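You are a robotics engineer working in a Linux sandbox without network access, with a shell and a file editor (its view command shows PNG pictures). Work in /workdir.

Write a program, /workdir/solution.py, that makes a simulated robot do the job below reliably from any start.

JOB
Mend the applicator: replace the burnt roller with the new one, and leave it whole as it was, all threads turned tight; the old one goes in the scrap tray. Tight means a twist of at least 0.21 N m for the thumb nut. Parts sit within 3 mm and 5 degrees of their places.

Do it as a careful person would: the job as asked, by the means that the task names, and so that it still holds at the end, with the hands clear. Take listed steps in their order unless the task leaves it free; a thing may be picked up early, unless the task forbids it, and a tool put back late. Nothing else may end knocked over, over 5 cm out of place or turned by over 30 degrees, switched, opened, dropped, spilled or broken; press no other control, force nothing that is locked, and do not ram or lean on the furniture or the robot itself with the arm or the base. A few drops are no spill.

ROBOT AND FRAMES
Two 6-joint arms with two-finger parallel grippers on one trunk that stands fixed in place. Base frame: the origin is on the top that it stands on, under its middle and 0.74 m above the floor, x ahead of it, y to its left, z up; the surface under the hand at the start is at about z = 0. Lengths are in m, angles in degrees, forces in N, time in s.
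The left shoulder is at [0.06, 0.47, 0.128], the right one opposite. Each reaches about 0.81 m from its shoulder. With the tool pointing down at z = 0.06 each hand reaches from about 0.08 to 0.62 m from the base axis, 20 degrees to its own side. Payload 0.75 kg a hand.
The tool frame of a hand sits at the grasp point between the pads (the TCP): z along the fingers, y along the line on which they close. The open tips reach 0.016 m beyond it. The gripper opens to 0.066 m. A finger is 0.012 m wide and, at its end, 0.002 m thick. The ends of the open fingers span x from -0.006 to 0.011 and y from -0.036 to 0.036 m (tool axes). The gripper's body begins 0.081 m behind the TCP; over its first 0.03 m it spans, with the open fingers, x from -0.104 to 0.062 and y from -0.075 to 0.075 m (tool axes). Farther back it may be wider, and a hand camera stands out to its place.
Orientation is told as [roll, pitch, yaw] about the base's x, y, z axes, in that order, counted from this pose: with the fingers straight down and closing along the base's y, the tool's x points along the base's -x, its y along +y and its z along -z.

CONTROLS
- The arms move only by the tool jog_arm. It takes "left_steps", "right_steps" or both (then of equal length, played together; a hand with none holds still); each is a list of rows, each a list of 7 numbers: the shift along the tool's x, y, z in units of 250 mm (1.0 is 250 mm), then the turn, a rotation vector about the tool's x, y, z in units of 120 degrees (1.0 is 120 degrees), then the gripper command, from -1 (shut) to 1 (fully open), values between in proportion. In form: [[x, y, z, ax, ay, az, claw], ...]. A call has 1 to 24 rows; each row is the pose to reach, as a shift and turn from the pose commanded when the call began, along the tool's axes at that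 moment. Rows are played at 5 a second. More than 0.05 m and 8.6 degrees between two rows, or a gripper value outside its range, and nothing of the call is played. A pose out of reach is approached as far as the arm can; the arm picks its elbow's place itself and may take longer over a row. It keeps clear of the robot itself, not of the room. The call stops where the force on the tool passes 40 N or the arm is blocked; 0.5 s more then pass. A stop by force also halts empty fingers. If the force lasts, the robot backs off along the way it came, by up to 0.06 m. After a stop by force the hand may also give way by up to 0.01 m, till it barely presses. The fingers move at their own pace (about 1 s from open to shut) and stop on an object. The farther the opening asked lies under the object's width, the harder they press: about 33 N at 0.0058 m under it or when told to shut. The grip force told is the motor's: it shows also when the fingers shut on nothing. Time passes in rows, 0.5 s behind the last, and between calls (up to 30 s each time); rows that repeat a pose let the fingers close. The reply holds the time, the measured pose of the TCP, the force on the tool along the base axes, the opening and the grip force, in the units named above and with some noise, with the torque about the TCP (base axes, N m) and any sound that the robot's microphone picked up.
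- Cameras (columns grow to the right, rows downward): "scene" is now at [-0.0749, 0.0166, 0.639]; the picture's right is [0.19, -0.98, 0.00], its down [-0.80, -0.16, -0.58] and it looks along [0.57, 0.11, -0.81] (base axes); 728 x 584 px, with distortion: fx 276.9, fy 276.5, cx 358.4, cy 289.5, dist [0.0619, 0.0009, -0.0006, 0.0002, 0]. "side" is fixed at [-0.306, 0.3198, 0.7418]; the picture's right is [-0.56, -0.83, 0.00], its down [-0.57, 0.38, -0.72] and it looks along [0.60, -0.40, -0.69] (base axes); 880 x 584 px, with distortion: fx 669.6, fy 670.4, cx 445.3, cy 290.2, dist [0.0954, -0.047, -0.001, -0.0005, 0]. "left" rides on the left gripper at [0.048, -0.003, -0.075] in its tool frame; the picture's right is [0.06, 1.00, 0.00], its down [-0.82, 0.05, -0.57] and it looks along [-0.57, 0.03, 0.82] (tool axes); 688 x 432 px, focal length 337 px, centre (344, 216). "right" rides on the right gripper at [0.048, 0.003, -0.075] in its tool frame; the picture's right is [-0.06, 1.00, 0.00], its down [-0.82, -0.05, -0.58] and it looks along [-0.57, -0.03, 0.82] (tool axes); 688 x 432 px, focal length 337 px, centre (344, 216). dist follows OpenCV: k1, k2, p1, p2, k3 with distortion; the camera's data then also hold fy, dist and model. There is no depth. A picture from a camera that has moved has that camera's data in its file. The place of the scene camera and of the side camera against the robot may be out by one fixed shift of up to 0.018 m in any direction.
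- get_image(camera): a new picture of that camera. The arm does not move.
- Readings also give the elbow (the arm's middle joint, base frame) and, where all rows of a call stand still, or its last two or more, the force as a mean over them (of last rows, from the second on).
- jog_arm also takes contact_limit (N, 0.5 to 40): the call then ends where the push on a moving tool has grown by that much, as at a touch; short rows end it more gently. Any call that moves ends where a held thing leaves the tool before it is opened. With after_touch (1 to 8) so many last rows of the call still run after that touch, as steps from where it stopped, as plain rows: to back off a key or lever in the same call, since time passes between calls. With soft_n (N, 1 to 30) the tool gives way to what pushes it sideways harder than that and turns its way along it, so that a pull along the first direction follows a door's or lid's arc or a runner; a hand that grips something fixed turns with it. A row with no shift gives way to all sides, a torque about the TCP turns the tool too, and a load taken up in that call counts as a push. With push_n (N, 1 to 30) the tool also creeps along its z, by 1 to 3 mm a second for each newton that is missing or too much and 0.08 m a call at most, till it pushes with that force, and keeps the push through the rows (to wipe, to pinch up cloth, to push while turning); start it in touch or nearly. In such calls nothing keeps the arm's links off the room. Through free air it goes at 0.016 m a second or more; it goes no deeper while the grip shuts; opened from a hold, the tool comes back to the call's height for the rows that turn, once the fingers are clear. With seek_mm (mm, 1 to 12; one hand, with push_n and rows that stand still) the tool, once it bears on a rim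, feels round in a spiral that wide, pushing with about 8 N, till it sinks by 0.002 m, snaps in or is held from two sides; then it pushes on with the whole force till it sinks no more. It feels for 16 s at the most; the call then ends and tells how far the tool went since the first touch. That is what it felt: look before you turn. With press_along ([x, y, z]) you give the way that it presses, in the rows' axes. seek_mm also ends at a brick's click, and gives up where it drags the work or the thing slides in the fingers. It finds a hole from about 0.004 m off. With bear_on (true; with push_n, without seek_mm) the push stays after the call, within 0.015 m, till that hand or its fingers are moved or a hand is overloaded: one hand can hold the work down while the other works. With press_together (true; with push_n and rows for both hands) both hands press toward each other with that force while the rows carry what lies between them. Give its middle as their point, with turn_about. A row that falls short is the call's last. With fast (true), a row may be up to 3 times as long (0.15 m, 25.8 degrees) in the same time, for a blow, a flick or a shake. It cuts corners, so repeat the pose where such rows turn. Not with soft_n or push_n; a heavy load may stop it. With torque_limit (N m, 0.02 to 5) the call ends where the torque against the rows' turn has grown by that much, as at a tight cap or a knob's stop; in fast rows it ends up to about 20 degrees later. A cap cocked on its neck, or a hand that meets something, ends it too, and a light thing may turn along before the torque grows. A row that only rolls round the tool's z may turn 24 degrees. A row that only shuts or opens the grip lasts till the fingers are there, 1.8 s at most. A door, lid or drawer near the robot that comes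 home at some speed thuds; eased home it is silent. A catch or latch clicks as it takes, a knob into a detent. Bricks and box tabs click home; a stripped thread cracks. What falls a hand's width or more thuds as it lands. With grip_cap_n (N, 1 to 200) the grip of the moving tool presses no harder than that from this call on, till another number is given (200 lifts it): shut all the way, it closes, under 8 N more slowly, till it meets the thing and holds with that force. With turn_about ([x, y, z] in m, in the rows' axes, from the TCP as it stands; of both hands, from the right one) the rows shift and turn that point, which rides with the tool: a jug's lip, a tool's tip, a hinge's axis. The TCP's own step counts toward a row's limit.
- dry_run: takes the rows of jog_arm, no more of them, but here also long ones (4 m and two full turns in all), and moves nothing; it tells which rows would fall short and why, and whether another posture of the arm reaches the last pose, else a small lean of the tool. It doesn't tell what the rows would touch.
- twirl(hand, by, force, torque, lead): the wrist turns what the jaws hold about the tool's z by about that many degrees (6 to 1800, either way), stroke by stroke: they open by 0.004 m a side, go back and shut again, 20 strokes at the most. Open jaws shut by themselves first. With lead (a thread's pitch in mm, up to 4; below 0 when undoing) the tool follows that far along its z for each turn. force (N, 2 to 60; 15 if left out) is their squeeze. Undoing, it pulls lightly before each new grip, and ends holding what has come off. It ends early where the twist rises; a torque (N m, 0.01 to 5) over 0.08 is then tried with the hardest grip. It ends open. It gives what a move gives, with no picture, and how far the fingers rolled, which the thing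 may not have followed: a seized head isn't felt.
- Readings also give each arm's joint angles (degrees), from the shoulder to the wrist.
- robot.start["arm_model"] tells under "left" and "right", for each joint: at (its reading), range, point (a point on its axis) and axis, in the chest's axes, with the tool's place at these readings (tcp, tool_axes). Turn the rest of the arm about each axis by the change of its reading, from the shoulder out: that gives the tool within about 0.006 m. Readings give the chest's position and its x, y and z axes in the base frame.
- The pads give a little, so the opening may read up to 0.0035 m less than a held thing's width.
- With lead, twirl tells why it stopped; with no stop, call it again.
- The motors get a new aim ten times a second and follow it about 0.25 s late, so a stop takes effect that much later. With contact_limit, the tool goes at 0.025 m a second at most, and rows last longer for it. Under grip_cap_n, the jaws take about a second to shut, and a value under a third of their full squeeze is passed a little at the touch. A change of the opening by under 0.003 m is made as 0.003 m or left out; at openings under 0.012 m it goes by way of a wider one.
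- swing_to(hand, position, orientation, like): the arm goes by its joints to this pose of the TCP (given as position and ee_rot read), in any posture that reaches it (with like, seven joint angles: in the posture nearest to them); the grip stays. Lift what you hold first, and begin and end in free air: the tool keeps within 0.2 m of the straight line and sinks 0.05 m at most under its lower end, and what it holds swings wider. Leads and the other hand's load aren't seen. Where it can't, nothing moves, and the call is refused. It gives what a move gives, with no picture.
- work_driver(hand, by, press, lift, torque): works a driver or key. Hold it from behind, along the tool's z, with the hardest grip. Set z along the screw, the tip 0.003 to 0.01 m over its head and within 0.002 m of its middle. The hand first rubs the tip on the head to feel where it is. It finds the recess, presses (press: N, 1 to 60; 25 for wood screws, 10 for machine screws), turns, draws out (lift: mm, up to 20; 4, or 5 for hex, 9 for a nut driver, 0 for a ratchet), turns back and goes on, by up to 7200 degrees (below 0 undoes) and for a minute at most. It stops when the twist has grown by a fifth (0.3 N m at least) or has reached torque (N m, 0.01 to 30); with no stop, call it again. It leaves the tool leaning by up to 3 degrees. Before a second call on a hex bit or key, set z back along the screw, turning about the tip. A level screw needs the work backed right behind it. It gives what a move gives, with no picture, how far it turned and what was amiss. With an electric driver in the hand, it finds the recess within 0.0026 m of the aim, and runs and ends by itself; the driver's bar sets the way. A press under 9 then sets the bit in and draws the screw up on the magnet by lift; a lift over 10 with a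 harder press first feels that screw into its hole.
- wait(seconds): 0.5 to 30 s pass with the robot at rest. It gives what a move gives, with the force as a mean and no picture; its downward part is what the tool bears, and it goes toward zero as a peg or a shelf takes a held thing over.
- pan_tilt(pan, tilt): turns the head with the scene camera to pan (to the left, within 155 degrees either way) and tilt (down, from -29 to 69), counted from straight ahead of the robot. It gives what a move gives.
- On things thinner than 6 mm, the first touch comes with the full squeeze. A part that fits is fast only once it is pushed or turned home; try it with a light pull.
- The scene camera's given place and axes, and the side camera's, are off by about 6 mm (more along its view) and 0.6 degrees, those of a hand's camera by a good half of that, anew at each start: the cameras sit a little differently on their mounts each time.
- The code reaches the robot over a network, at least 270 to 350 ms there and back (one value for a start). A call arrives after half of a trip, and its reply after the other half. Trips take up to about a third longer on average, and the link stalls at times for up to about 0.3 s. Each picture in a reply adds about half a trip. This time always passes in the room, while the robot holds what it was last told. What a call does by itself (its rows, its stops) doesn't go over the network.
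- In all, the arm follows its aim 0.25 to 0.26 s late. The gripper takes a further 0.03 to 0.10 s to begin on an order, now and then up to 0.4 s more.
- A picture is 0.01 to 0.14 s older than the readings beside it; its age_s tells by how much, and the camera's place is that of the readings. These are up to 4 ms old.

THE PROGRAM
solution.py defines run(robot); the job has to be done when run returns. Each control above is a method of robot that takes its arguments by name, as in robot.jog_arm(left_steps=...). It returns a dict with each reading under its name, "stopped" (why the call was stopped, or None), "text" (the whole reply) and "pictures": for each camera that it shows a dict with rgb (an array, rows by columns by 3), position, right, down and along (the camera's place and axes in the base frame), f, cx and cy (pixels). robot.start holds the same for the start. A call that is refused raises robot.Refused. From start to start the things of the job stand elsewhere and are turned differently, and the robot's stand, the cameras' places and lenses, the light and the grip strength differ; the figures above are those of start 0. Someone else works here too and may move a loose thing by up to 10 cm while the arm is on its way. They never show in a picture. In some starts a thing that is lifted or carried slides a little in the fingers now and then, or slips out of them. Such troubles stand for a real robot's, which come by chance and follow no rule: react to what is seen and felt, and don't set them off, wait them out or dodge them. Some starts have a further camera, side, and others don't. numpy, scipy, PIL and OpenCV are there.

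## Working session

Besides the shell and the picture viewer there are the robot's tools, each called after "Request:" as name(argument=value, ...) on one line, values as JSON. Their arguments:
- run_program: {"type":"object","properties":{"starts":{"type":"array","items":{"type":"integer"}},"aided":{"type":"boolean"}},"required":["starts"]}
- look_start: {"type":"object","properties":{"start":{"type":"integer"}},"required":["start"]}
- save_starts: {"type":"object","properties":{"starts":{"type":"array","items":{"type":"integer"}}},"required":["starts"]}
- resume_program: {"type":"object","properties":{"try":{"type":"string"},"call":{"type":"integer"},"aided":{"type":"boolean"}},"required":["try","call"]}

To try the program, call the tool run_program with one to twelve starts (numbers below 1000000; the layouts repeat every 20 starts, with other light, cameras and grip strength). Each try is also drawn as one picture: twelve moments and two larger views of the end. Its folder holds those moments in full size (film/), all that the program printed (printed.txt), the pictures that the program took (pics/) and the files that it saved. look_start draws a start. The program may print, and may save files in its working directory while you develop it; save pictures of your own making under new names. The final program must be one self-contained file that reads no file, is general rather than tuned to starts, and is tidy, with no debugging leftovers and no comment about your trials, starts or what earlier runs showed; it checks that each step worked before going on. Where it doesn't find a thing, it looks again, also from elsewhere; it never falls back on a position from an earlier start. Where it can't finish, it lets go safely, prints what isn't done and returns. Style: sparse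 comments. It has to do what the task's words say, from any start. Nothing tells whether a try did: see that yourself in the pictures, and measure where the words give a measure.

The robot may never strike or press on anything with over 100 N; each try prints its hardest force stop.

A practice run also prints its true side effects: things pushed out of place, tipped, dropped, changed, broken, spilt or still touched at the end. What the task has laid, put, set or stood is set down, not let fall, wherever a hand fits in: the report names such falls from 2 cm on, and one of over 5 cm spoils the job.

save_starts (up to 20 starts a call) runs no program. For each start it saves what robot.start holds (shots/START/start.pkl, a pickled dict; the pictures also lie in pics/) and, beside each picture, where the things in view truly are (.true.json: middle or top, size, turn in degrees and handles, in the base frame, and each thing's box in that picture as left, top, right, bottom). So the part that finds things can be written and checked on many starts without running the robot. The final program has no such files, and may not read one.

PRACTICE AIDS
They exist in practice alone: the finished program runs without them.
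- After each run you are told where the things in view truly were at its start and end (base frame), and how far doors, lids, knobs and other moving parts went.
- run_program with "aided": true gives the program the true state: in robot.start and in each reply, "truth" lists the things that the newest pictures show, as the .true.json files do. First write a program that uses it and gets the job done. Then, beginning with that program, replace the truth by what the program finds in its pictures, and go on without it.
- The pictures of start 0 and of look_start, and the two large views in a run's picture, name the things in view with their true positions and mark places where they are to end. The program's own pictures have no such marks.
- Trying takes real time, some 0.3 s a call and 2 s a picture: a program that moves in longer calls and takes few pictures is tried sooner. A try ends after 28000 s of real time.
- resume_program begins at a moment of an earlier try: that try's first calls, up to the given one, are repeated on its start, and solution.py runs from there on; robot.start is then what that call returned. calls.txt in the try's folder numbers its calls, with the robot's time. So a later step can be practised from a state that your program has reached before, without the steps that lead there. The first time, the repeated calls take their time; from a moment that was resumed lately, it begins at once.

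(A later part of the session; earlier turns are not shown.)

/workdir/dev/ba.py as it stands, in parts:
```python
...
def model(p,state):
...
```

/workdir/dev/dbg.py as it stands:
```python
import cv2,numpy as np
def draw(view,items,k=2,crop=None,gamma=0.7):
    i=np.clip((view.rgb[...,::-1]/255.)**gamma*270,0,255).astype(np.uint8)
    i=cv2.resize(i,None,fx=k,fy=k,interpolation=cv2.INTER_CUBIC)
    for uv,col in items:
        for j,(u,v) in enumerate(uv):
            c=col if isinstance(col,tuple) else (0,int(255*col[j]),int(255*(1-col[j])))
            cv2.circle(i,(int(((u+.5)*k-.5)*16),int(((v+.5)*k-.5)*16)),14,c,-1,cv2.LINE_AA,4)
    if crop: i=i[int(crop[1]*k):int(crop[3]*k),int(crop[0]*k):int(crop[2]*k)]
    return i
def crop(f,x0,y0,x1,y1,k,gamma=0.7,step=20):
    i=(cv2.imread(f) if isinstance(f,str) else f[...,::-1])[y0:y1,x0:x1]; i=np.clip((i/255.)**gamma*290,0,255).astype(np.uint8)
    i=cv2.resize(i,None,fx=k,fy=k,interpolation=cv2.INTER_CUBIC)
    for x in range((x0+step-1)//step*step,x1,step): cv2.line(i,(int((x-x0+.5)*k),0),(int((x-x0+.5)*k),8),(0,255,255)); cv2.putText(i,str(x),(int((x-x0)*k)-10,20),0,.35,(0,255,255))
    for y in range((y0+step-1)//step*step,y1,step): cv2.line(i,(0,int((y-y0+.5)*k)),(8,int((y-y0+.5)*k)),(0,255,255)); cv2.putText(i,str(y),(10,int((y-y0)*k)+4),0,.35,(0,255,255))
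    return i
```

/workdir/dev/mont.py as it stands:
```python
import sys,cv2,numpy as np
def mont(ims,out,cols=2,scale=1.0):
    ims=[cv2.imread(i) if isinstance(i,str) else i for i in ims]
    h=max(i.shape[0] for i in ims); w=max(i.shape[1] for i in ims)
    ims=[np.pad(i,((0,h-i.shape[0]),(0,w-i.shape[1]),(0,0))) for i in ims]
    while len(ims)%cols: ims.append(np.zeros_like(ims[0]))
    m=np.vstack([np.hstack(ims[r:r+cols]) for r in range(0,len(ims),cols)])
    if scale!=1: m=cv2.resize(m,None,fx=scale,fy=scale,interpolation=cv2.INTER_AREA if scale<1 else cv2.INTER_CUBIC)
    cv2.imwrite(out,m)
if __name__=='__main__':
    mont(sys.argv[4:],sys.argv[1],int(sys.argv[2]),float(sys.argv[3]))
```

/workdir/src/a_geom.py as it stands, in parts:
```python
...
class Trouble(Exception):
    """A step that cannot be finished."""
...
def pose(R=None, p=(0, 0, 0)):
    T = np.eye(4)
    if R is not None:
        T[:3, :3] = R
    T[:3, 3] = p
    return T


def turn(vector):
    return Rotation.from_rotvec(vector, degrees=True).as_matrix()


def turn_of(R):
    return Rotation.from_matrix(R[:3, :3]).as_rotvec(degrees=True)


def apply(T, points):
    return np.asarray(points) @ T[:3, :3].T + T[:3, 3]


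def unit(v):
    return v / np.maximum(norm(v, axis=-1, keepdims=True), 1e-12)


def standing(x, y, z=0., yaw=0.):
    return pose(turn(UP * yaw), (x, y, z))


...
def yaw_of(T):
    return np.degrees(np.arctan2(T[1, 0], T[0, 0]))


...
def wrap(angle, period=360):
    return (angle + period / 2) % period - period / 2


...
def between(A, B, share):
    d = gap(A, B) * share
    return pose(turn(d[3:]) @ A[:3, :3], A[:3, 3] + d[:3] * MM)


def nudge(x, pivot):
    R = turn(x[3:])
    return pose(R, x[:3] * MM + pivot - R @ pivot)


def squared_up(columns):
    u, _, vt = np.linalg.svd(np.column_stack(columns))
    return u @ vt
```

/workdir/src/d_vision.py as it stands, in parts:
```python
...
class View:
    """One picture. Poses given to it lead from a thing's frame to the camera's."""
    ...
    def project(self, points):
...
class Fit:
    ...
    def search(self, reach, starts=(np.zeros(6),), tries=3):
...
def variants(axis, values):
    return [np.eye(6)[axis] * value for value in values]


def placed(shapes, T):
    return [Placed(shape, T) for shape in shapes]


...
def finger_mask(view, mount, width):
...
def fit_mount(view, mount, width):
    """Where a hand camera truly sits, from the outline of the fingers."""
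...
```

```bash
cd /workdir && cat dev/lib.py dev/kin.py dev/base0.py; cat solution.py | head -80
```

```text
import glob,pickle,sys
for _f in sorted(glob.glob('/workdir/src/[a-y]_*.py')): exec(compile(open(_f).read(),_f,'exec'))
np.set_printoptions(suppress=True,linewidth=200)
from dbg import draw,crop
from mont import mont
def rot(rpy): return Rotation.from_euler('xyz', rpy, degrees=True).as_matrix() @ FINGERS_DOWN
import sys,pickle; sys.path.insert(0,'dev')
from vis0 import *
from base0 import rot
np.set_printoptions(suppress=True,linewidth=200)
USED=[0,1,3,4,5,6]
class Chain:
    def __init__(s,m):
        s.at=np.array(m['at'])[USED]; s.axis=unit(np.array(m['axis'])[USED]); s.point=np.array(m['point'])[USED]+[0,0,.128]
        u,_,vt=np.linalg.svd(np.array(m['tool_axes']).T); s.home=pose(u@vt,np.array(m['tcp'])+[0,0,.128])
    def fk(s,q):
        T=np.eye(4); ax=[];pt=[]
        for a,p,R in zip(s.axis,s.point,turn(s.axis*(q-s.at)[:,None])):
            ax.append(T[:3,:3]@a); pt.append(apply(T,p)); T=T@pose(R,p-R@p)
        T=T@s.home; ax=np.array(ax)
        return T,np.hstack([np.cross(ax,T[:3,3]-np.array(pt))*np.pi/180/MM,ax]).T
    def ik(s,goal,q):
        for _ in range(20):
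            T,J=s.fk(q); e=np.r_[(goal[:3,3]-T[:3,3])/MM,Rotation.from_matrix(goal[:3,:3]@T[:3,:3].T).as_rotvec(degrees=True)]
            q=q+np.linalg.solve(J,e)
            if abs(e).max()<1e-3: break
        return q
if __name__=='__main__':
  for s in (2,4,12):
    A,L=pickle.load(open(f'runs/004_start{s}/log.pkl','rb')); am=pickle.load(open(f'shots/{s}/start.pkl','rb'))['arm_model']
    k=0
    for c,sg in (('right',1),('left',-1)):
        ch=Chain(am[c]); E=[];TT=[];D=[]
        cmds=[pose(rot([0,0,45*sg]),[0.15,-0.22*sg,0.22])]+[pose(rot([0,15,45*sg]),[0.17,-0.22*sg,0.12])]*4+[pose(rot(r),A+d) for d,r in (([0.03,0,0.23],[0,10,0]),([-0.03,0,0.17],[0,0,0]),([-0.03,-0.03*sg,0.17],[0,0,45*sg]),([0,-0.06*sg,0.2],[0,0,90*sg]),([0,0,0.2],[0,0,90*sg]),([0,0,0.16],[0,0,90*sg]),([0,0.07*sg,0.2],[-15*sg,0,90*sg]),([0,0,0.2],[0,0,125*sg]))]
        for T in cmds:
            l=L[k][1]['last']; k+=1
            q0=np.array(l[c+'_joint angles'])[USED]; q=ch.ik(pose(rot(l[c+'_ee_rot']),l[c+'_position']),q0); qc=ch.ik(T,q0)
            J=ch.fk(q)[1]; tau=J[:3].T@np.array(l[c+'_force'])*MM*180/np.pi+J[3:].T@np.array(l[c+'_moment'])
            E.append(qc-q);TT.append(tau);D.append(q-q0)
        E,TT=np.array(E),np.array(TT)
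        kp=-(E*TT).sum(0)/(E*E).sum(0)
        print(s,c,'model-read',np.round(np.abs(D).max(0),2),'kp',np.round(kp,2),'res',np.round((E+TT/kp).std(0),2))
        if s!=4: print(np.round(E.T,2))
import numpy as np, cv2, pickle, time
from scipy.spatial.transform import Rotation as Rot
R0 = np.diag([-1., 1., -1.])
def rot(rpy): return Rot.from_euler('xyz', rpy, degrees=True).as_matrix() @ R0
def rpy(R): return Rot.from_matrix(R @ R0).as_euler('xyz', degrees=True)
LOG=[]
class Arm:
    def __init__(s, robot, name):
        s.r, s.n = robot, name
        s.take(robot.start); s.cp, s.cR = s.p.copy(), s.R.copy(); s.g = 1.
    def take(s, r):
        s.last = r
        s.p = np.array(r[s.n+'_position']); s.R = rot(r[s.n+'_ee_rot'])
        s.f = np.array(r[s.n+'_force']); s.m=np.array(r[s.n+'_moment']); s.w = r[s.n+'_grip_width']; s.gf=r[s.n+'_grasp_force']
    def show(s, tag):
        r=s.last
        print(f"{tag} t={r['time']} {s.n} p={s.p} err={np.round((s.p-s.cp)*1e3,1)} rot={r[s.n+'_ee_rot']} cmd={np.round(rpy(s.cR),1)} f={s.f} m={s.m} w={s.w} gf={s.gf} stop={r['stopped']} pics={list(r.get('pictures',{}))}")
    def go(s, p=None, R=None, g=None, step=0.03, hold=1, **kw):
        p = s.cp if p is None else np.array(p, float); R = s.cR if R is None else R
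        if g is not None: s.g = g
        d = s.cR.T @ (p - s.cp); rv = Rot.from_matrix(s.cR.T @ R).as_rotvec(degrees=True)
        n = int(max(1, np.ceil(np.linalg.norm(d)/step), np.ceil(np.linalg.norm(rv)/8.)))
        rows = [[*(d*k/n/0.25), *(rv*k/n/120), s.g] for k in range(1, n+1)]
        rows += [rows[-1]]*hold
        r = getattr(s.r,'jog_arm')(**{s.n+'_steps': [[float(x) for x in q] for q in rows]}, **kw)
        s.cp, s.cR = p.copy(), R.copy(); s.take(r); s.show('go')
        return r
    def pic(s, tag, cam=None):
        r = s.r.get_image(camera=cam or s.n); r["last"]=s.last
        LOG.append((tag, r)); return r
def truth(r,name):
    for t in r['truth'] if isinstance(r['truth'],list) else r['truth']['things']:
        if t['name']==name and 'centre' in t: return np.array(t['centre'])
import numpy as np, cv2, pickle, time
from scipy.spatial.transform import Rotation as Rot
R0 = np.diag([-1., 1., -1.])
def rot(rpy): return Rot.from_euler('xyz', rpy, degrees=True).as_matrix() @ R0
def rpy(R): return Rot.from_matrix(R @ R0).as_euler('xyz', degrees=True)
LOG=[]
class Arm:
    def __init__(s, robot, name):
        s.r, s.n = robot, name
        s.take(robot.start); s.cp, s.cR = s.p.copy(), s.R.copy(); s.g = 1.
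    def take(s, r):
        s.last = r
        s.p = np.array(r[s.n+'_position']); s.R = rot(r[s.n+'_ee_rot'])
        s.f = np.array(r[s.n+'_force']); s.m=np.array(r[s.n+'_moment']); s.w = r[s.n+'_grip_width']; s.gf=r[s.n+'_grasp_force']
    def show(s, tag):
        r=s.last
        print(f"{tag} t={r['time']} {s.n} p={s.p} err={np.round((s.p-s.cp)*1e3,1)} rot={r[s.n+'_ee_rot']} cmd={np.round(rpy(s.cR),1)} f={s.f} m={s.m} w={s.w} gf={s.gf} stop={r['stopped']} pics={list(r.get('pictures',{}))}")
    def go(s, p=None, R=None, g=None, step=0.03, hold=1, **kw):
        p = s.cp if p is None else np.array(p, float); R = s.cR if R is None else R
        if g is not None: s.g = g
        d = s.cR.T @ (p - s.cp); rv = Rot.from_matrix(s.cR.T @ R).as_rotvec(degrees=True)
        n = int(max(1, np.ceil(np.linalg.norm(d)/step), np.ceil(np.linalg.norm(rv)/8.)))
        rows = [[*(d*k/n/0.25), *(rv*k/n/120), s.g] for k in range(1, n+1)]
        rows += [rows[-1]]*hold
        r = getattr(s.r,'jog_arm')(**{s.n+'_steps': [[float(x) for x in q] for q in rows]}, **kw)
        s.cp, s.cR = p.copy(), R.copy(); s.take(r); s.show('go')
        return r
    def pic(s, tag, cam=None):
        r = s.r.get_image(camera=cam or s.n); r["last"]=s.last
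        LOG.append((tag, r)); return r
def truth(r,name):
    for t in r['truth'] if isinstance(r['truth'],list) else r['truth']['things']:
        if t['name']==name and 'centre' in t: return np.array(t['centre'])
def run(robot):
    L, Rr = Arm(robot,'left'), Arm(robot,'right')
    D=[]
    Arm.show=lambda s,t:D.append((s.n,t,s.cp.copy(),s.cR.copy(),{k:v for k,v in s.last.items() if k!='pictures'}))
    rng=np.random.default_rng(0)
    L.go([0.16,0.28,0.28], rot([0,0,-45]))
    for arm,sg in ((Rr,1),(L,-1)):
        P0=np.array([0.24,-0.07*sg,0.17])
        r=robot.swing_to(hand=arm.n,position=[float(x) for x in P0+[0,0,.03]],orientation=[0,0,70*sg]); arm.take(r); arm.cp,arm.cR=P0+[0,0,.03],rot([0,0,70*sg]); arm.show('swing')
        print(r['time'],r['stopped'],r['text'].split('head pan')[1],arm.p-arm.cp,arm.f)
        for k in range(22):
            arm.go(P0+rng.uniform(-1,1,3)*0.015,rot(np.array([0,0,70*sg])+rng.uniform(-3,3,3)),hold=[0,1,2,3][k%4])
            if k%4==0: arm.go(hold=2)
        r=robot.swing_to(hand=arm.n,position=[float(x) for x in P0],orientation=[0,0,70*sg]); arm.take(r); arm.cp,arm.cR=P0,rot([0,0,70*sg]); arm.show('swing')
        print(r['time'],r['stopped'],r['text'].split('head pan')[1],arm.p-arm.cp,arm.f)
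        arm.go(hold=2); print(arm.last['time'],arm.p-arm.cp,arm.f)
        arm.go(P0+[0,0,0.02]); print(arm.last['time'],arm.p-arm.cp,arm.f)
        arm.go(g=0); print(arm.last['time'],arm.p-arm.cp,arm.f)
        arm.go(g=1); print(arm.last['time'],arm.p-arm.cp,arm.f)
        arm.go([0.16,-0.28*sg,0.28], rot([0,0,45*sg]))
    pickle.dump(D,open('log.pkl','wb'))
```

View /workdir/start0/pics/000_scene.png

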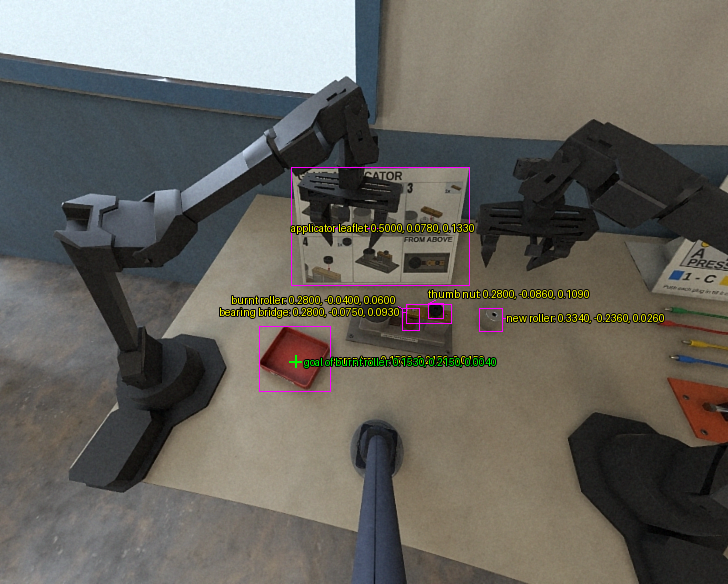

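View /workdir/start0/pics/000_side.png

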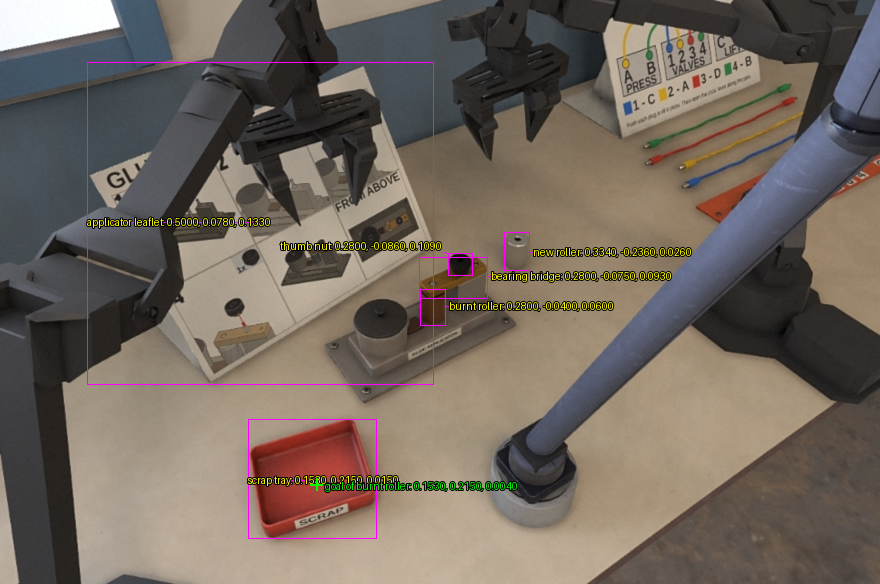

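```bash
cd /workdir && cat dev/dbg.py dev/mont.py dev/fr.py dev/jo.py; cat shots/0/pics/*scene*.true.json | head -120; python3 -c "
import pickle
s=pickle.load(open('shots/0/start.pkl','rb'))
print(s.keys()); print(s['arm_model']); print(s['text'][:3000])"
```

```text
import cv2,numpy as np
def draw(view,items,k=2,crop=None,gamma=0.7):
    i=np.clip((view.rgb[...,::-1]/255.)**gamma*270,0,255).astype(np.uint8)
    i=cv2.resize(i,None,fx=k,fy=k,interpolation=cv2.INTER_CUBIC)
    for uv,col in items:
        for j,(u,v) in enumerate(uv):
            c=col if isinstance(col,tuple) else (0,int(255*col[j]),int(255*(1-col[j])))
            cv2.circle(i,(int(((u+.5)*k-.5)*16),int(((v+.5)*k-.5)*16)),14,c,-1,cv2.LINE_AA,4)
    if crop: i=i[int(crop[1]*k):int(crop[3]*k),int(crop[0]*k):int(crop[2]*k)]
    return i
def crop(f,x0,y0,x1,y1,k,gamma=0.7,step=20):
    i=(cv2.imread(f) if isinstance(f,str) else f[...,::-1])[y0:y1,x0:x1]; i=np.clip((i/255.)**gamma*290,0,255).astype(np.uint8)
    i=cv2.resize(i,None,fx=k,fy=k,interpolation=cv2.INTER_CUBIC)
    for x in range((x0+step-1)//step*step,x1,step): cv2.line(i,(int((x-x0+.5)*k),0),(int((x-x0+.5)*k),8),(0,255,255)); cv2.putText(i,str(x),(int((x-x0)*k)-10,20),0,.35,(0,255,255))
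    for y in range((y0+step-1)//step*step,y1,step): cv2.line(i,(0,int((y-y0+.5)*k)),(8,int((y-y0+.5)*k)),(0,255,255)); cv2.putText(i,str(y),(10,int((y-y0)*k)+4),0,.35,(0,255,255))
    return i
import sys,cv2,numpy as np
def mont(ims,out,cols=2,scale=1.0):
    ims=[cv2.imread(i) if isinstance(i,str) else i for i in ims]
    h=max(i.shape[0] for i in ims); w=max(i.shape[1] for i in ims)
    ims=[np.pad(i,((0,h-i.shape[0]),(0,w-i.shape[1]),(0,0))) for i in ims]
    while len(ims)%cols: ims.append(np.zeros_like(ims[0]))
    m=np.vstack([np.hstack(ims[r:r+cols]) for r in range(0,len(ims),cols)])
    if scale!=1: m=cv2.resize(m,None,fx=scale,fy=scale,interpolation=cv2.INTER_AREA if scale<1 else cv2.INTER_CUBIC)
    cv2.imwrite(out,m)
if __name__=='__main__':
    mont(sys.argv[4:],sys.argv[1],int(sys.argv[2]),float(sys.argv[3]))
import sys; sys.path.insert(0,'dev')
from kin import *
for s in (2,12,8):
    D=pickle.load(open(f'runs/006_start{s}/log.pkl','rb')); am=pickle.load(open(f'shots/{s}/start.pkl','rb'))['arm_model']
    for c in ('right','left'):
        ch=Chain(am[c]); E=[];TT=[];Q=[]
        for n,t,p,R,l in D[1:]:
            if n!=c: continue
            q0=np.array(l[c+'_joint angles'])[USED]; q=ch.ik(pose(rot(l[c+'_ee_rot']),l[c+'_position']),q0); qc=ch.ik(pose(R,p),q0)
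            J=ch.fk(q)[1]; tau=J[:3].T@np.array(l[c+'_force'])*MM*180/np.pi+J[3:].T@np.array(l[c+'_moment'])
            E.append(qc-q);TT.append(tau);Q.append(q)
        E,TT,Q=np.array(E),np.array(TT),np.array(Q); n=29
        fits=[np.polyfit(TT[1:n,j],E[1:n,j],1) for j in range(6)]
        print(s,c,'deg/Nm',np.round([f[0] for f in fits],2),'off',np.round([f[1] for f in fits],2),'res',np.round([np.std(E[1:n,j]-np.polyval(fits[j],TT[1:n,j])) for j in range(6)],2))
        if s==2:
            for e,t,dq in list(zip(E,TT,np.diff(Q,axis=0,prepend=Q[:1])))[:35:1 if c=='right' else 3]: print('dq',np.round(dq,1),'e',np.round(e,2),'tau',np.round(t,2))
import sys; sys.path.insert(0,'dev')
from ba import *
views=pickle.load(open('dev/views.pkl','rb')); par,Ts=pickle.load(open('dev/par.pkl','rb'))
am=pickle.load(open('shots/0/start.pkl','rb'))['arm_model']
def jac(c,q):
    m=am[c]; T=np.eye(4); cols=[]
    for i in (0,1,3,4,5,6):
        a=unit(np.array(m['axis'][i])); p=np.array(m['point'][i])
        cols.append((T[:3,:3]@a,apply(T,p)))
        R=turn(a*(q[i]-m['at'][i])); T=T@pose(R,p-R@p)
    tcp=apply(T,m['tcp'])
    return np.array([np.r_[np.cross(a,tcp-p)*np.pi/180*1e3,a] for a,p in cols]).T, tcp+[0,0,.128]
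for s in (2,4,12):
  for c in ('right','left'):
    Js=[];E=[]
    for w,T in zip(views,Ts):
        if (w['s'],w['c'])!=(s,c): continue
        true=w['A']@inv(T)@inv(w['mount']); tool=w['tool']
        E.append(np.r_[(true[:3,3]-tool[:3,3])*1e3,Rotation.from_matrix(true[:3,:3]@tool[:3,:3].T).as_rotvec(degrees=True)])
        J,tcp=jac(c,w['l'][c+'_joint angles']); R=tool[:3,:3]
        Js.append(np.hstack([J,np.vstack([R,np.zeros((3,3))])]))
    W=np.array([1,1,1,3,3,3.])
    A=np.vstack([J*W[:,None] for J in Js]); b=np.concatenate([e*W for e in E])
    x=np.linalg.solve(A.T@A+np.diag([.1]*6+[.5]*3),A.T@b)
    print(s,c,np.round(x,1)); 
    r=np.array([e-J@x for e,J in zip(E,Js)]); print(np.round(r.T,1)) if s!=4 else print(np.round(r.std(0),2))
{"time_s": 0.0, "things": [{"name": "new roller", "centre": [0.334, -0.236, 0.026], "size": [0.036, 0.036, 0.052], "yaw": 151.0, "tilt": 0, "foot_top_z": [0.0, 0.052], "box": [479, 308, 502, 331]}, {"name": "bearing bridge", "centre": [0.28, -0.075, 0.093], "size": [0.098, 0.026, 0.012], "yaw": -90.0, "tilt": 0, "foot_top_z": [0.087, 0.099], "box": [406, 304, 451, 323]}, {"name": "thumb nut", "centre": [0.28, -0.086, 0.109], "size": [0.032, 0.032, 0.02], "yaw": -90.0, "tilt": 0, "foot_top_z": [0.099, 0.119], "box": [428, 303, 443, 318]}, {"name": "burnt roller", "centre": [0.28, -0.04, 0.06], "size": [0.036, 0.036, 0.052], "yaw": -90.0, "tilt": 0, "foot_top_z": [0.034, 0.086], "box": [402, 308, 419, 330]}, {"name": "scrap tray", "top": [0.153, 0.215, 0.004], "size": [0.124, 0.104], "yaw": -104.0}, {"name": "applicator leaflet", "centre": [0.5, 0.078, 0.133], "size": [0.42, 0.193, 0.265], "yaw": -79.0, "tilt": 0, "foot_top_z": [0.0, 0.265], "box": [291, 167, 469, 285]}, {"name": "scrap tray", "centre": [0.153, 0.215, 0.015], "size":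 [0.13, 0.11, 0.03], "yaw": -104.0, "tilt": 0, "foot_top_z": [0.0, 0.03], "box": [259, 326, 330, 391]}]}dict_keys(['stopped', 'text', 'time', 'left_position', 'left_ee_rot', 'left_force', 'left_moment', 'left_grip_width', 'left_grasp_force', 'left_joint angles', 'left_elbow', 'right_position', 'right_ee_rot', 'right_force', 'right_moment', 'right_grip_width', 'right_grasp_force', 'right_joint angles', 'right_elbow', 'chest position', 'chest axes', 'head pan, tilt', 'pictures', 'arm_model'])
{'left': {'at': [60.48, 20.78, 0.01, 48.68, 0.11, 111.31, 60.46], 'range': [[-175.0, 175.0], [-104.0, 70.0], [0.0, 0.0], [2.0, 178.0], [-175.0, 175.0], [-105.0, 126.0], [-175.0, 175.0]], 'point': [[0.06, 0.47, -0.048], [0.06, 0.47, 0.0], [0.06, 0.47, 0.0], [0.1399, 0.3289, 0.2594], [0.2322, 0.166, 0.3295], [0.2783, 0.0845, 0.3646], [0.2775, 0.0856, 0.2599]], 'axis': [[0.0, 0.0, -1.0], [0.8702, 0.4928, 0.0], [0.0, 0.0, 0.0], [0.8702, 0.4928, 0.0], [-0.4614, 0.8149, -0.3508], [0.8705, 0.4922, -0.0017], [0.0082, -0.011, 0.9999]], 'slides': [False, False, False, False, False, False, False], 'tcp': [0.2768, 0.0867, 0.1649], 'tool_axes': [[-1.0, 0.0001, 0.0074], [0.0002, 0.9999, 0.011], [-0.0074, 0.011, -0.9999]]}, 'right': {'at': [49.73, 4.78, 0.0, 76.11, 0.15, 99.79, 49.68], 'range': [[-175.0, 175.0], [-104.0, 70.0], [0.0, 0.0], [2.0, 178.0], [-175.0, 175.0], [-105.0, 126.0], [-175.0, 175.0]], 'point': [[0.06, -0.47, -0.048], [0.06, -0.47, 0.0], [0.06, -0.47, 0.0], [0.1145, -0.4057, 0.294], [0.2421, -0.255, 0.3257], [0.306, -0.1796, 0.3416], [0.305, -0.1804, 0.2368]], 'axis': [[0.0, 0.0, 1.0], [-0.763, 0.6464, 0.0], [0.0, 0.0, 0.0], [-0.763, 0.6464, 0.0], [0.6382, 0.7534, 0.1584], [-0.7633, 0.646, 0.0026], [-0.0095, -0.0072, -0.9999]], 'slides': [False, False, False, False, False, False,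 False], 'tcp': [0.3041, -0.1811, 0.1418], 'tool_axes': [[-1.0, -0.0005, 0.0087], [-0.0006, 1.0, -0.0072], [-0.0087, -0.0072, -0.9999]]}}
time: 0.0
left_position: [0.2768, 0.0866, 0.2931]
left_ee_rot: [0.6, 0.4, 0.0]
left_force: [0.7, 0.0, -0.6]
left_moment: [0.02, 0.01, -0.02]
left_grip_width: 0.0659
left_grasp_force: 0.1
left_joint angles: [60.5, 20.8, 0.0, 48.7, 0.1, 111.3, 60.5]
left_elbow: [0.1399, 0.329, 0.3869]
right_position: [0.3039, -0.181, 0.2697]
right_ee_rot: [-0.4, 0.5, 0.0]
right_force: [0.0, -0.3, -1.1]
right_moment: [0.0, -0.03, 0.01]
right_grip_width: 0.0659
right_grasp_force: 0.0
right_joint angles: [49.7, 4.8, 0.0, 76.1, 0.2, 99.8, 49.7]
right_elbow: [0.115, -0.406, 0.4222]
chest position: [0.0001, 0.0001, 0.128]
chest axes: [[1.0, 0.0, 0.0], [0.0, 1.0, 0.0], [0.0, 0.0, 1.0]]
head pan, tilt: [11.0, 54.3]
```

```bash
cd /workdir && cat > src/e_arm.py <<'EOF'


# ---------------------------------------------------------------- arms

JOINTS = [0, 1, 3, 4, 5, 6]
OPEN = 0.066


def tool_axes(rpy):
    return Rotation.from_euler('xyz', rpy, degrees=True).as_matrix() @ FINGERS_DOWN


class Chain:
    def __init__(self, model, chest):
        self.at, self.range = np.array(model['at'])[JOINTS], np.array(model['range'])[JOINTS]
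        self.axes = unit(np.array(model['axis'])[JOINTS] @ chest[:3, :3].T)
        self.points = apply(chest, np.array(model['point'])[JOINTS])
        self.home = chest @ pose(squared_up(model['tool_axes']), model['tcp'])

    def links(self, q):
        T, axes, points = np.eye(4), [], []
        for axis, point, R in zip(self.axes, self.points, turn(self.axes * (q - self.at)[:, None])):
            axes.append(T[:3, :3] @ axis)
            points.append(apply(T, point))
            T = T @ pose(R, point - R @ point)
        return T @ self.home, np.array(axes), np.array(points)

    def tool(self, q):
        return self.links(q)[0]

    def solve(self, goal, q):
        """Joint angles for a pose, near q, or None."""
        for _ in range(40):
            T, axes, points = self.links(q)
            miss = gap(T, goal)
            if np.abs(miss).max() < 0.01:
                return q
            J = np.hstack([np.radians(np.cross(axes, T[:3, 3] - points)) / MM, axes]).T
            step = np.linalg.solve(J.T @ J + 1e-4 * np.eye(6), J.T @ miss)
            q = q + step * min(1, 25 / np.abs(step).max())
        return None


class Arm:
    """One arm. Poses are true ones, as far as the calibration knows.

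    A joint sticks while its command lies within a band round its angle, so each command leads by that band's edge.
    """

    def __init__(self, robot, name):
        self.robot, self.name, self.side = robot, name, 1 if name == 'left' else -1
        start = robot.start
        self.chain = Chain(start['arm_model'][name], pose(squared_up(start['chest axes']), start['chest position']))
        self.shoulder = self.chain.points[1]
        self.errors = np.zeros(12)  # of the joints' readings, and of the camera's mount
        self.claw, self.command = 1., None
        self.drift, self.way = np.zeros(6), np.zeros(6)
        self.read(start)
        view = View(start['pictures'][name])
        self.mount, quality = fit_mount(view, inv(self.chain.tool(self.q)) @ view.told, self.width)

    def read(self, reply):
        told = pose(tool_axes(reply[self.name + '_ee_rot']), reply[self.name + '_position'])
        angles = np.array(reply[self.name + '_joint angles'])[JOINTS]
        exact = self.chain.solve(told, angles)
        self.q = angles if exact is None else exact
        self.width, self.squeeze = reply[self.name + '_grip_width'], reply[self.name + '_grasp_force']
        self.reply = reply
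        return reply

    @property
    def tool(self):
        return self.chain.tool(self.q + self.errors[:6])

    def camera(self, q, errors):
        return self.chain.tool(q + errors[:6]) @ nudge(errors[6:], UP * 0.01) @ self.mount

    def look(self):
        view = View(self.robot.get_image(camera=self.name)['pictures'][self.name])
        view.q, view.camera = self.q, self.camera(self.q, self.errors)
        view.blind = finger_mask(view, self.mount, self.width)
        return view

    def angles(self, goal, near=None):
        """Readings at which the tool is at this pose, or None."""
        if near is None:
            out = goal[:3, 3] - self.shoulder
            bearing = np.degrees(np.arctan2(out[1], out[0]))
            near = np.array([-self.side * bearing, 20, 60, 0, 100, 0])
            near[5] = -self.side * wrap(bearing - yaw_of(goal @ pose(FINGERS_DOWN)))
        q = self.chain.solve(goal, near + self.errors[:6])
        if q is None:
            return None
        q = q - self.errors[:6]
        margin = np.array([5, 3, 12, 5, 3, 5])
        return q if (q > self.chain.range[:, 0] + margin).all() and (q < self.chain.range[:, 1] - margin).all() else None

    def band(self, q):
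        reach = norm((self.chain.tool(q)[:3, 3] - self.shoulder)[:2])
        return (np.array([0, -2.7 * reach, -0.45, 0, 0, 0]) + self.drift,
                np.array([0.2, 0.2 + 2.3 * reach, 0.7, 0.25, 0.45, 0.3]))

    def anchor(self):
        """Make the command known again. Only in free air."""
        self.drift, self.way = np.zeros(6), np.zeros(6)
        self.aim = self.q + self.band(self.q)[0]
        self.command = self.chain.tool(self.aim)
        rpy = Rotation.from_matrix(self.command[:3, :3] @ FINGERS_DOWN).as_euler('xyz', degrees=True)
        self.read(self.robot.swing_to(hand=self.name, position=self.command[:3, 3].tolist(), orientation=rpy.tolist()))

    def play(self, commands, **options):
        rows = []
        for T in commands:
            step = inv(self.command) @ T
            rows.append([*(step[:3, 3] / 0.25).tolist(), *(turn_of(step) / 120).tolist(), self.claw])
        reply = self.read(self.robot.jog_arm(**{self.name + '_steps': rows}, **options))
        self.command = commands[-1]
        return reply

    def move(self, *goals, pace=25., free=True, **options):
        """Go in straight lines through the goals, pace mm to a row. Tells why it stopped, if it did."""
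        path, here, q = [], self.tool, self.q
        for goal in goals:
            d = gap(here, goal)
            count = int(np.ceil(max(norm(d[:3]) / pace, norm(d[3:]) / 5.5, 0.5)))
            for k in range(1, count + 1):
                q = self.angles(between(here, goal, k / count), q)
                if q is None:
                    raise Trouble(f'the {self.name} hand does not reach {goal[:3, 3].round(3)}')
                path.append(q)
            here = goal
        before, last, commands, way = self.q, self.q, [], self.way
        for q in path:
            middle, half = self.band(q)
            moving = np.abs(q - last) > 0.02
            way = np.where(moving, np.sign(q - last), way)
            aim = q + middle + 0.9 * half * way
            commands.append(self.chain.tool(aim))
            last = np.where(moving, q, last)
        commands.append(commands[-1])
        self.aim, self.way = aim, way
        for k in range(0, len(commands), 24):
            stopped = self.play(commands[k:k + 24], **options)['stopped']
            if stopped:
                return stopped
        if free:
            self.drift = self.drift + np.clip(path[-1] - self.q, -1, 1)
        return None

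    def settle(self, goal, within=0.6, tries=4):
        for _ in range(tries):
            miss = gap(self.tool, goal)
            if norm(miss[:3]) < within and norm(miss[3:]) < within:
                break
            self.move(goal)

    def grip(self, width, **options):
        self.claw = float(np.clip(2 * width / OPEN - 1, -1, 1))
        self.play([self.command] * 2, **options)


class Calibration:
    """Errors of both arms and the applicator's place, fitted to all views of the applicator."""

    PIVOT = np.array([0, -0.02, 0.08])
    ARM_SLACK = np.array([2.5] * 6 + [0.7] * 3 + [0.35] * 3)

    def __init__(self, arms, rough):
        self.arms, self.rough, self.sights = arms, rough, []
        self.x = np.zeros(3 + 12 * len(arms))
        self.slack = np.r_[8, 8, 2, np.tile(self.ARM_SLACK, len(arms))]

    def place(self, x=None):
        x = self.x if x is None else x
        return self.rough @ standing(x[0] * MM, x[1] * MM, 0, x[2])

    def share(self, arm):
        return 3 + 12 * self.arms.index(arm) + np.arange(12)

    def miss(self, x, arm, q, T):
        seen = inv(self.place(x)) @ arm.camera(q, x[self.share(arm)]) @ T
        return np.r_[(apply(seen, self.PIVOT) - self.PIVOT) / MM / 0.7, turn_of(seen) / 0.3]

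    def add(self, arm, q, T):
        self.sights.append((arm, q, T))
        for _ in range(3):
            H, g = np.diag(self.slack ** -2), -self.x / self.slack ** 2
            for sight in self.sights:
                miss, used = self.miss(self.x, *sight), np.r_[0, 1, 2, self.share(sight[0])]
                J = np.zeros((6, len(self.x)))
                for k in used:
                    J[:, k] = (self.miss(self.x + 0.01 * np.eye(len(self.x))[k], *sight) - miss) / 0.01
                H, g = H + J.T @ J, g - J.T @ miss
            self.x = self.x + np.linalg.solve(H, g)
        for each in self.arms:
            each.errors = self.x[self.share(each)]
        return [self.miss(self.x, *sight) for sight in self.sights]
EOF
cat > dev/harness.py <<'EOF'


# ================================================================ development harness
import pickle, time as _time
np.set_printoptions(suppress=True, linewidth=200, precision=3)
LOG = []; MOVES = []; STATE = {'n': 0, 'pic': 0}
class Spy:
    def __init__(s, robot):
        s.r = robot; s.start = robot.start; s.Refused = robot.Refused; s.truth = robot.start.get('truth')
    def __getattr__(s, name):
        def call(**kw):
            r = getattr(s.r, name)(**kw); STATE['n'] += 1
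            if name == 'get_image': STATE['pic'] += 1
            if r.get('truth'): s.truth = r['truth']
            LOG.append((name, kw, {k: (v if k != 'pictures' else {c: {a: b for a, b in p.items() if a != 'rgb'} for c, p in v.items()}) for k, v in r.items()}))
            if name in ('twirl',) or r.get('stopped') or 'seek_mm' in kw or 'sound' in r:
                t = r['text']; print('   #%d %s %s -> %s | %s' % (STATE['n'], name, {k: v for k, v in kw.items() if 'steps' not in k}, r.get('stopped'), ' / '.join(l for l in t.split('\n') if not l.startswith(('left_', 'right_', 'chest', 'head')))))
            return r
        return call
def truth(robot, name):
    for t in robot.truth:
        if t['name'] == name and 'centre' in t: return t
def overlay(view, items, k=2, gamma=0.7):
    i = np.clip((view.rgb[..., ::-1] / 255.) ** gamma * 270, 0, 255).astype(np.uint8)
    i = cv2.resize(i, None, fx=k, fy=k, interpolation=cv2.INTER_CUBIC)
    for uv, col in items:
        for j, (u, v) in enumerate(uv):
            c = col if isinstance(col, tuple) else (0, int(255 * col[j]), int(255 * (1 - col[j])))
            cv2.circle(i, (int(((u + .5) * k - .5) * 16), int(((v + .5) * k - .5) * 16)), 18, c, -1, cv2.LINE_AA, 4)
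    return i
def show(tag, view, *fits):
    cv2.imwrite('v%03d_%s.jpg' % (STATE['n'], tag), overlay(view, [(view.project(apply(f.T, f.points)), f.hits) for f in fits if f.count]))
_move = Arm.move
def _spy_move(self, *goals, **kw):
    q0 = self.q; r = _move(self, *goals, **kw)
    MOVES.append((self.name, q0, self.q, self.aim, self.way, self.drift, kw, r))
    if VERBOSE: print('   #%d %s move to %s miss %s F %s w %.1f' % (STATE['n'], self.name, np.round(goals[-1][:3, 3] / MM), np.round(gap(goals[-1], self.tool), 1), self.reply[self.name + '_force'], self.width / MM))
    return r
Arm.move = _spy_move
VIEWS = []
_look = Arm.look
def _spy_look(self):
    v = _look(self); VIEWS.append(dict(n=STATE['n'], arm=self.name, q=self.q, camera=v.camera, tool=self.tool, mount=self.mount, width=self.width, errors=self.errors.copy())); return v
Arm.look = _spy_look
VERBOSE = True
_run = run
def run(robot):
    t0 = _time.process_time()
    try: _run(Spy(robot))
    finally:
        pickle.dump(dict(log=LOG, moves=MOVES, views=VIEWS), open('log.pkl', 'wb'))
        print('calls', STATE['n'], 'pictures', STATE['pic'], 'cpu %.0f' % (_time.process_time() - t0))
EOF
cat > dev/exp1.py <<'EOF'


def down(x, y, z, yaw):
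    return pose(turn(UP * yaw) @ FINGERS_DOWN, (x, y, z))

def run(robot):
    L, R = Arm(robot, 'left'), Arm(robot, 'right')
    c = truth(robot, 'burnt roller')['centre']
    cal = Calibration([L, R], standing(c[0], c[1]))
    for a in (L, R): a.anchor()
    L.move(down(0.16, 0.28, 0.28, -45))
    def survey(arm, first=False, shapes=None):
        v = arm.look()
        shapes = MACHINE + placed(ROLLER, standing(0, 0, .034)) + placed(BRIDGE, standing(0, -.035, .087)) + placed(NUT, standing(0, -.046, .099))
        if first: f = Fit(v, shapes, inv(v.camera) @ cal.place(), (8, 8, 8, 3, 3, 3), cal.PIVOT).search(50, variants(5, (-4, 0, 4)))
        else: f = Fit(v, shapes, inv(v.camera) @ cal.place(), (3, 3, 3, 1.5, 1.5, 1.5), cal.PIVOT).search(20)
        show('survey', v, f)
        m = cal.add(arm, v.q, f.T)
        print('survey q %.2f n %d x %s' % (f.quality, f.count, f.x), 'errors', arm.errors, 'place', cal.x[:3]); print(np.round(m, 1))
    for k, (d, yaw) in enumerate((((0, -.03, .21), 90), ((-.03, -.03, .19), 30), ((0, -.046, .16), 90))):
        g = cal.place() @ down(*d, yaw); R.move(g); survey(R, k == 0)
    g = cal.place() @ down(0, -.046, .145, 90); R.move(g); R.settle(g); survey(R)
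    g = cal.place() @ down(0, -.046, .117, 90); R.move(g, pace=10); R.settle(g); R.look()
    R.grip(0, grip_cap_n=15); print('grip', R.width, R.squeeze, gap(g, R.tool)); R.look()
    for k in range(4):
        r = R.read(robot.twirl(hand='right', by=-900, force=25, lead=-1.25)); print(r['text']); print(gap(g, R.tool), R.width, R.squeeze); R.look()
        print(truth(robot, 'thumb nut'))
        if R.squeeze > 5: break
EOF
cat > dev/build.sh <<'EOF'
#!/bin/bash
# usage: build.sh [extra files...]  -> solution.py
cd /workdir; cat src/[a-y]_*.py "$@" > solution.py; python3 -m py_compile solution.py && wc -l solution.py; rm -rf __pycache__
EOF
chmod +x dev/build.sh; dev/build.sh dev/exp1.py dev/harness.py
cd dev && cat > t_ik.py <<'EOF'
from lib import *
class Rb: pass
rb=Rb(); rb.start=pickle.load(open('../shots/0/start.pkl','rb'))
for n in ('left','right'):
    a=Arm(rb,n); print(a.q, a.angles(a.tool))
    for yaw in (-90,0,45,90):
        print(yaw,a.angles(pose(turn(UP*yaw)@FINGERS_DOWN,(0.28,0,0.15))))
EOF
python3 t_ik.py
```

```text
674 solution.py
[ 60.50666395  20.79931007  48.60837292   0.10402926 111.32406358  60.49106967] [ 60.50666394  20.79926634  48.60845278   0.1040292  111.32400973  60.49106954]
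-90 [ 64.94524174  34.52884152  53.88142422  -0.0154022   91.62130839 -25.10425957]
0 [64.93046104 34.53816988 53.86528523  0.04559638 91.6059228  64.882667  ]
45 [ 64.92553485  34.52160528  53.89396648   0.04713331  91.55872222 109.87776261]
90 [ 64.92673079  34.50118669  53.92931056   0.02340059  91.51789881 154.87829885]
[49.7594665   4.73093642 76.19230919  0.15993275 99.74800801 49.74072405] [49.75946668  4.73087021 76.19245095  0.15993263 99.74790929 49.74072381]
-90 [ 64.91451301  34.43562945  54.04781019   0.01782761  91.48817813 154.87154113]
0 [64.90838592 34.49550437 53.94426634  0.04019083 91.59289058 64.86605321]
45 [64.91910088 34.51558299 53.90953929  0.01429748 91.63135045 19.87606436]
90 [ 64.93235314  34.51083462  53.91775946  -0.02085639  91.62641937 -25.1116637 ]
```

Request:
run_program(starts=[0], aided=true)

```text
start 0: the program ran to its end; ended at 75 s after 22 calls; force stops 0; side effects: glue nut is still touched; picture: runs/007_start0/film.png
truly, at the start (base frame, m): new roller middle [0.334, -0.236, 0.026], turned 151.0 degrees; bearing bridge middle [0.28, -0.075, 0.093], turned -90.0 degrees; thumb nut middle [0.28, -0.086, 0.109], turned -90.0 degrees; burnt roller middle [0.28, -0.04, 0.06], turned -90.0 degrees; scrap tray top [0.153, 0.215, 0.004], turned -104.0 degrees; applicator leaflet middle [0.5, 0.078, 0.133], turned -79.0 degrees; scrap tray middle [0.153, 0.215, 0.015], turned -104.0 degrees
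truly, at the end (base frame, m): new roller middle [0.334, -0.236, 0.026], turned 151.0 degrees; bearing bridge middle [0.28, -0.075, 0.093], turned -90.0 degrees; thumb nut middle [0.28, -0.086, 0.109], turned 31.0 degrees; burnt roller middle [0.28, -0.04, 0.06], turned -90.0 degrees; scrap tray top [0.153, 0.215, 0.004], turned -104.0 degrees; applicator leaflet middle [0.5, 0.078, 0.133], turned -79.0 degrees; scrap tray middle [0.153, 0.215, 0.015], turned -104.0 degrees
55  0.666 -0.195  0.165 -0.08  -0.173  0.03   0.013] place [ 0.892 -2.913  0.042]
[[ 0.4 -0.4  0.6  0.4  0.  -0.4]
 [-0.3 -0.1  0.  -0.5  0.2  0.3]
 [-0.1  0.5 -0.7  0.6  0.1  0.1]]
   #10 right move to [281. -89. 145.] miss [ 0.5 -0.7  0.7 -0.1 -0.1  0.1] F [-0.2, 1.3, 4.8] w 65.9
   #11 right move to [281. -89. 145.] miss [-0.2  0.  -0.5 -0.1  0.2 -0.3] F [-0.6, -2.9, 3.4] w 65.9
survey q 0.62 n 705 x [-0.297  0.454 -0.315  0.256  0.063  0.092] errors [ 1.723  0.953 -0.306 -4.636 -0.276  0.869 -0.134  0.232 -0.122 -0.203  0.078  0.017] place [ 0.622 -2.98  -0.096]
[[ 0.5 -0.6  0.7  0.2 -0.  -0.5]
 [-0.3 -0.2  0.1 -0.5  0.3  0.2]
 [ 0.   0.3 -0.6  0.4  0.   0. ]
 [-0.3  0.5 -0.4  0.6  0.2  0.2]]
   #13 right move to [281. -89. 117.] miss [-0.7 -0.1  0.5  0.  -0.3  0.5] F [1.0, 0.2, 5.2] w 65.9
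   #14 right move to [281. -89. 117.] miss [ 0.6  0.1  2.7  0.3  0.2 -0.2] F [-8.5, -11.0, -1.7] w 65.9
   #15 right move to [281. -89. 117.] miss [ 0.7  0.  -1.5 -0.3 -0.3 -0. ] F [1.2, 1.3, 4.2] w 65.9
   #16 right move to [281. -89. 117.] miss [-0.2 -1.3 -2.1 -0.3  0.5 -0. ] F [6.7, 11.7, -1.4] w 65.9
   #17 right move to [281. -89. 117.] miss [ 2.6  4.6  4.3  0.9 -0.8 -0. ] F [1.3, 0.7, -6.3] w 65.9
grip 0.0317 12.6 [-0.314  6.572  4.641  1.05  -0.715  0.086]
   #21 twirl {'hand': 'right', 'by': -900, 'force': 25, 'lead': -1.25} -> the arm has no room for the strokes | time: 73.9 / fingers rolled: -123.0 / strokes: 5 / stopped: the arm has no room for the strokes
time: 73.9
left_position: [0.1591, 0.2812, 0.2795]
left_ee_rot: [0.0, 0.0, -45.1]
left_force: [-1.2, 0.1, -2.2]
left_moment: [-0.2, -0.12, 0.01]
left_grip_width: 0.0659
left_grasp_force: 0.1
left_joint angles: [62.3, -26.6, 0.0, 105.8, 0.0, 100.9, 17.2]
left_elbow: [0.0221, 0.542, 0.4232]
right_position: [0.2758, -0.09, 0.1216]
right_ee_rot: [-3.2, 3.0, -126.8]
right_force: [0.6, -2.4, -0.4]
right_moment: [0.41, 0.14, -0.01]
right_grip_width: 0.0313
right_grasp_force: 23.3
right_joint angles: [59.1, 15.3, 0.0, 90.4, 3.0, 71.0, -175.2]
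right_elbow: [0.1298, -0.3528, 0.402]
chest position: [0.0001, 0.0001, 0.128]
chest axes: [[1.0, 0.0, 0.0], [0.0, 1.0, 0.0], [0.0, 0.0, 1.0]]
head pan, tilt: [11.0, 54.3]
fingers rolled: -123.0
strokes: 5
stopped: the arm has no room for the strokes
[ -1.829  -0.178  -1.211  -2.768  -3.388 145.575] 0.0313 23.3
{'name': 'thumb nut', 'centre': [0.28, -0.086, 0.109], 'size': [0.032, 0.032, 0.02], 'yaw': 31.0, 'tilt': 0, 'foot_top_z': [0.099, 0.119]}
calls 22 pictures 7 cpu 2
```

```bash
cd /workdir && cat runs/007_start0/printed.txt | head -60; ls runs/007_start0 runs/007_start0/pics; cat runs/007_start0/calls.txt | cut -c1-200
```

```text
   #3 left move to [160. 280. 280.] miss [-1.   0.9 -0.5  0.  -0.  -0.1] F [4.4, -7.4, 5.4] w 65.9
   #4 right move to [280. -70. 210.] miss [ 0.3  2.1  1.5  0.7 -0.3  0.3] F [-5.7, -11.2, -3.9] w 65.9
survey q 0.73 n 483 x [-10.595   0.066   6.486   2.595   3.717  -0.801] errors [ 1.59   0.985 -0.29  -4.328 -0.182  0.279 -0.03   0.004 -0.004  0.08   0.065  0.005] place [ 0.7   -3.857  0.236]
[[ 0.  -0.  -0.   0.2  0.2  0. ]]
   #6 right move to [251. -74. 190.] miss [-1.3 -1.9 -3.3 -0.7  0.5 -0.2] F [8.8, 14.9, 3.7] w 65.9
survey q 0.63 n 615 x [-1.042  0.07  -0.512 -0.382  0.271  0.198] errors [ 1.626  1.016 -0.361 -4.524 -0.276  0.45  -0.263  0.076 -0.026 -0.122 -0.034  0.009] place [ 1.146 -2.925  0.198]
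[[ 0.3 -0.1  0.3  0.6  0.1 -0.3]
 [-0.3  0.1 -0.3 -0.4  0.2  0.3]]
   #8 right move to [281. -89. 160.] miss [ 0.6  0.5 -0.2  0.  -0.1 -0.1] F [-2.3, -3.0, 1.2] w 65.9
survey q 0.64 n 650 x [-0.194  0.521 -0.651  0.28   0.027  0.028] errors [ 1.679  0.994 -0.359 -4.592 -0.255  0.666 -0.195  0.165 -0.08  -0.173  0.03   0.013] place [ 0.892 -2.913  0.042]
[[ 0.4 -0.4  0.6  0.4  0.  -0.4]
 [-0.3 -0.1  0.  -0.5  0.2  0.3]
 [-0.1  0.5 -0.7  0.6  0.1  0.1]]
   #10 right move to [281. -89. 145.] miss [ 0.5 -0.7  0.7 -0.1 -0.1  0.1] F [-0.2, 1.3, 4.8] w 65.9
   #11 right move to [281. -89. 145.] miss [-0.2  0.  -0.5 -0.1  0.2 -0.3] F [-0.6, -2.9, 3.4] w 65.9
survey q 0.62 n 705 x [-0.297  0.454 -0.315  0.256  0.063  0.092] errors [ 1.723  0.953 -0.306 -4.636 -0.276  0.869 -0.134  0.232 -0.122 -0.203  0.078  0.017] place [ 0.622 -2.98  -0.096]
[[ 0.5 -0.6  0.7  0.2 -0.  -0.5]
 [-0.3 -0.2  0.1 -0.5  0.3  0.2]
 [ 0.   0.3 -0.6  0.4  0.   0. ]
 [-0.3  0.5 -0.4  0.6  0.2  0.2]]
   #13 right move to [281. -89. 117.] miss [-0.7 -0.1  0.5  0.  -0.3  0.5] F [1.0, 0.2, 5.2] w 65.9
   #14 right move to [281. -89. 117.] miss [ 0.6  0.1  2.7  0.3  0.2 -0.2] F [-8.5, -11.0, -1.7] w 65.9
   #15 right move to [281. -89. 117.] miss [ 0.7  0.  -1.5 -0.3 -0.3 -0. ] F [1.2, 1.3, 4.2] w 65.9
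   #16 right move to [281. -89. 117.] miss [-0.2 -1.3 -2.1 -0.3  0.5 -0. ] F [6.7, 11.7, -1.4] w 65.9
   #17 right move to [281. -89. 117.] miss [ 2.6  4.6  4.3  0.9 -0.8 -0. ] F [1.3, 0.7, -6.3] w 65.9
grip 0.0317 12.6 [-0.314  6.572  4.641  1.05  -0.715  0.086]
   #21 twirl {'hand': 'right', 'by': -900, 'force': 25, 'lead': -1.25} -> the arm has no room for the strokes | time: 73.9 / fingers rolled: -123.0 / strokes: 5 / stopped: the arm has no room for the strokes
time: 73.9
left_position: [0.1591, 0.2812, 0.2795]
left_ee_rot: [0.0, 0.0, -45.1]
left_force: [-1.2, 0.1, -2.2]
left_moment: [-0.2, -0.12, 0.01]
left_grip_width: 0.0659
left_grasp_force: 0.1
left_joint angles: [62.3, -26.6, 0.0, 105.8, 0.0, 100.9, 17.2]
left_elbow: [0.0221, 0.542, 0.4232]
right_position: [0.2758, -0.09, 0.1216]
right_ee_rot: [-3.2, 3.0, -126.8]
right_force: [0.6, -2.4, -0.4]
right_moment: [0.41, 0.14, -0.01]
right_grip_width: 0.0313
right_grasp_force: 23.3
right_joint angles: [59.1, 15.3, 0.0, 90.4, 3.0, 71.0, -175.2]
right_elbow: [0.1298, -0.3528, 0.402]
chest position: [0.0001, 0.0001, 0.128]
chest axes: [[1.0, 0.0, 0.0], [0.0, 1.0, 0.0], [0.0, 0.0, 1.0]]
head pan, tilt: [11.0, 54.3]
fingers rolled: -123.0
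strokes: 5
stopped: the arm has no room for the strokes
[ -1.829  -0.178  -1.211  -2.768  -3.388 145.575] 0.0313 23.3
{'name': 'thumb nut', 'centre': [0.28, -0.086, 0.109], 'size': [0.032, 0.032, 0.02], 'yaw': 31.0, 'tilt': 0, 'foot_top_z': [0.099, 0.119]}
calls 22 pictures 7 cpu 2
runs/007_start0:
calls.txt
film
film.png
log.pkl
pics
printed.txt
solution.py
v005_survey.jpg
v007_survey.jpg
v009_survey.jpg
v012_survey.jpg

runs/007_start0/pics:
000_left.json
000_left.png
000_right.json
000_right.png
000_scene.json
000_scene.png
000_side.json
000_side.png
006_right.json
006_right.png
009_right.json
009_right.png
011_right.json
011_right.png
015_right.json
015_right.png
022_right.json
022_right.png
025_right.json
025_right.png
028_right.json
028_right.png
1 1.3 s swing_to
2 2.3 s swing_to
3 5.3 s jog_arm
4 9.8 s jog_arm
5 10.1 s get_image
6 13.9 s jog_arm
7 14.2 s get_image
8 17.9 s jog_arm
9 18.2 s get_image
10 19.8 s jog_arm
11 21.1 s jog_arm
12 21.4 s get_image
13 23.4 s jog_arm
14 24.6 s jog_arm
15 25.9 s jog_arm
16 27.1 s jog_arm
17 28.3 s jog_arm
18 28.6 s get_image
19 31.8 s jog_arm
20 32.0 s get_image
21 73.9 s twirl
22 74.2 s get_image
```

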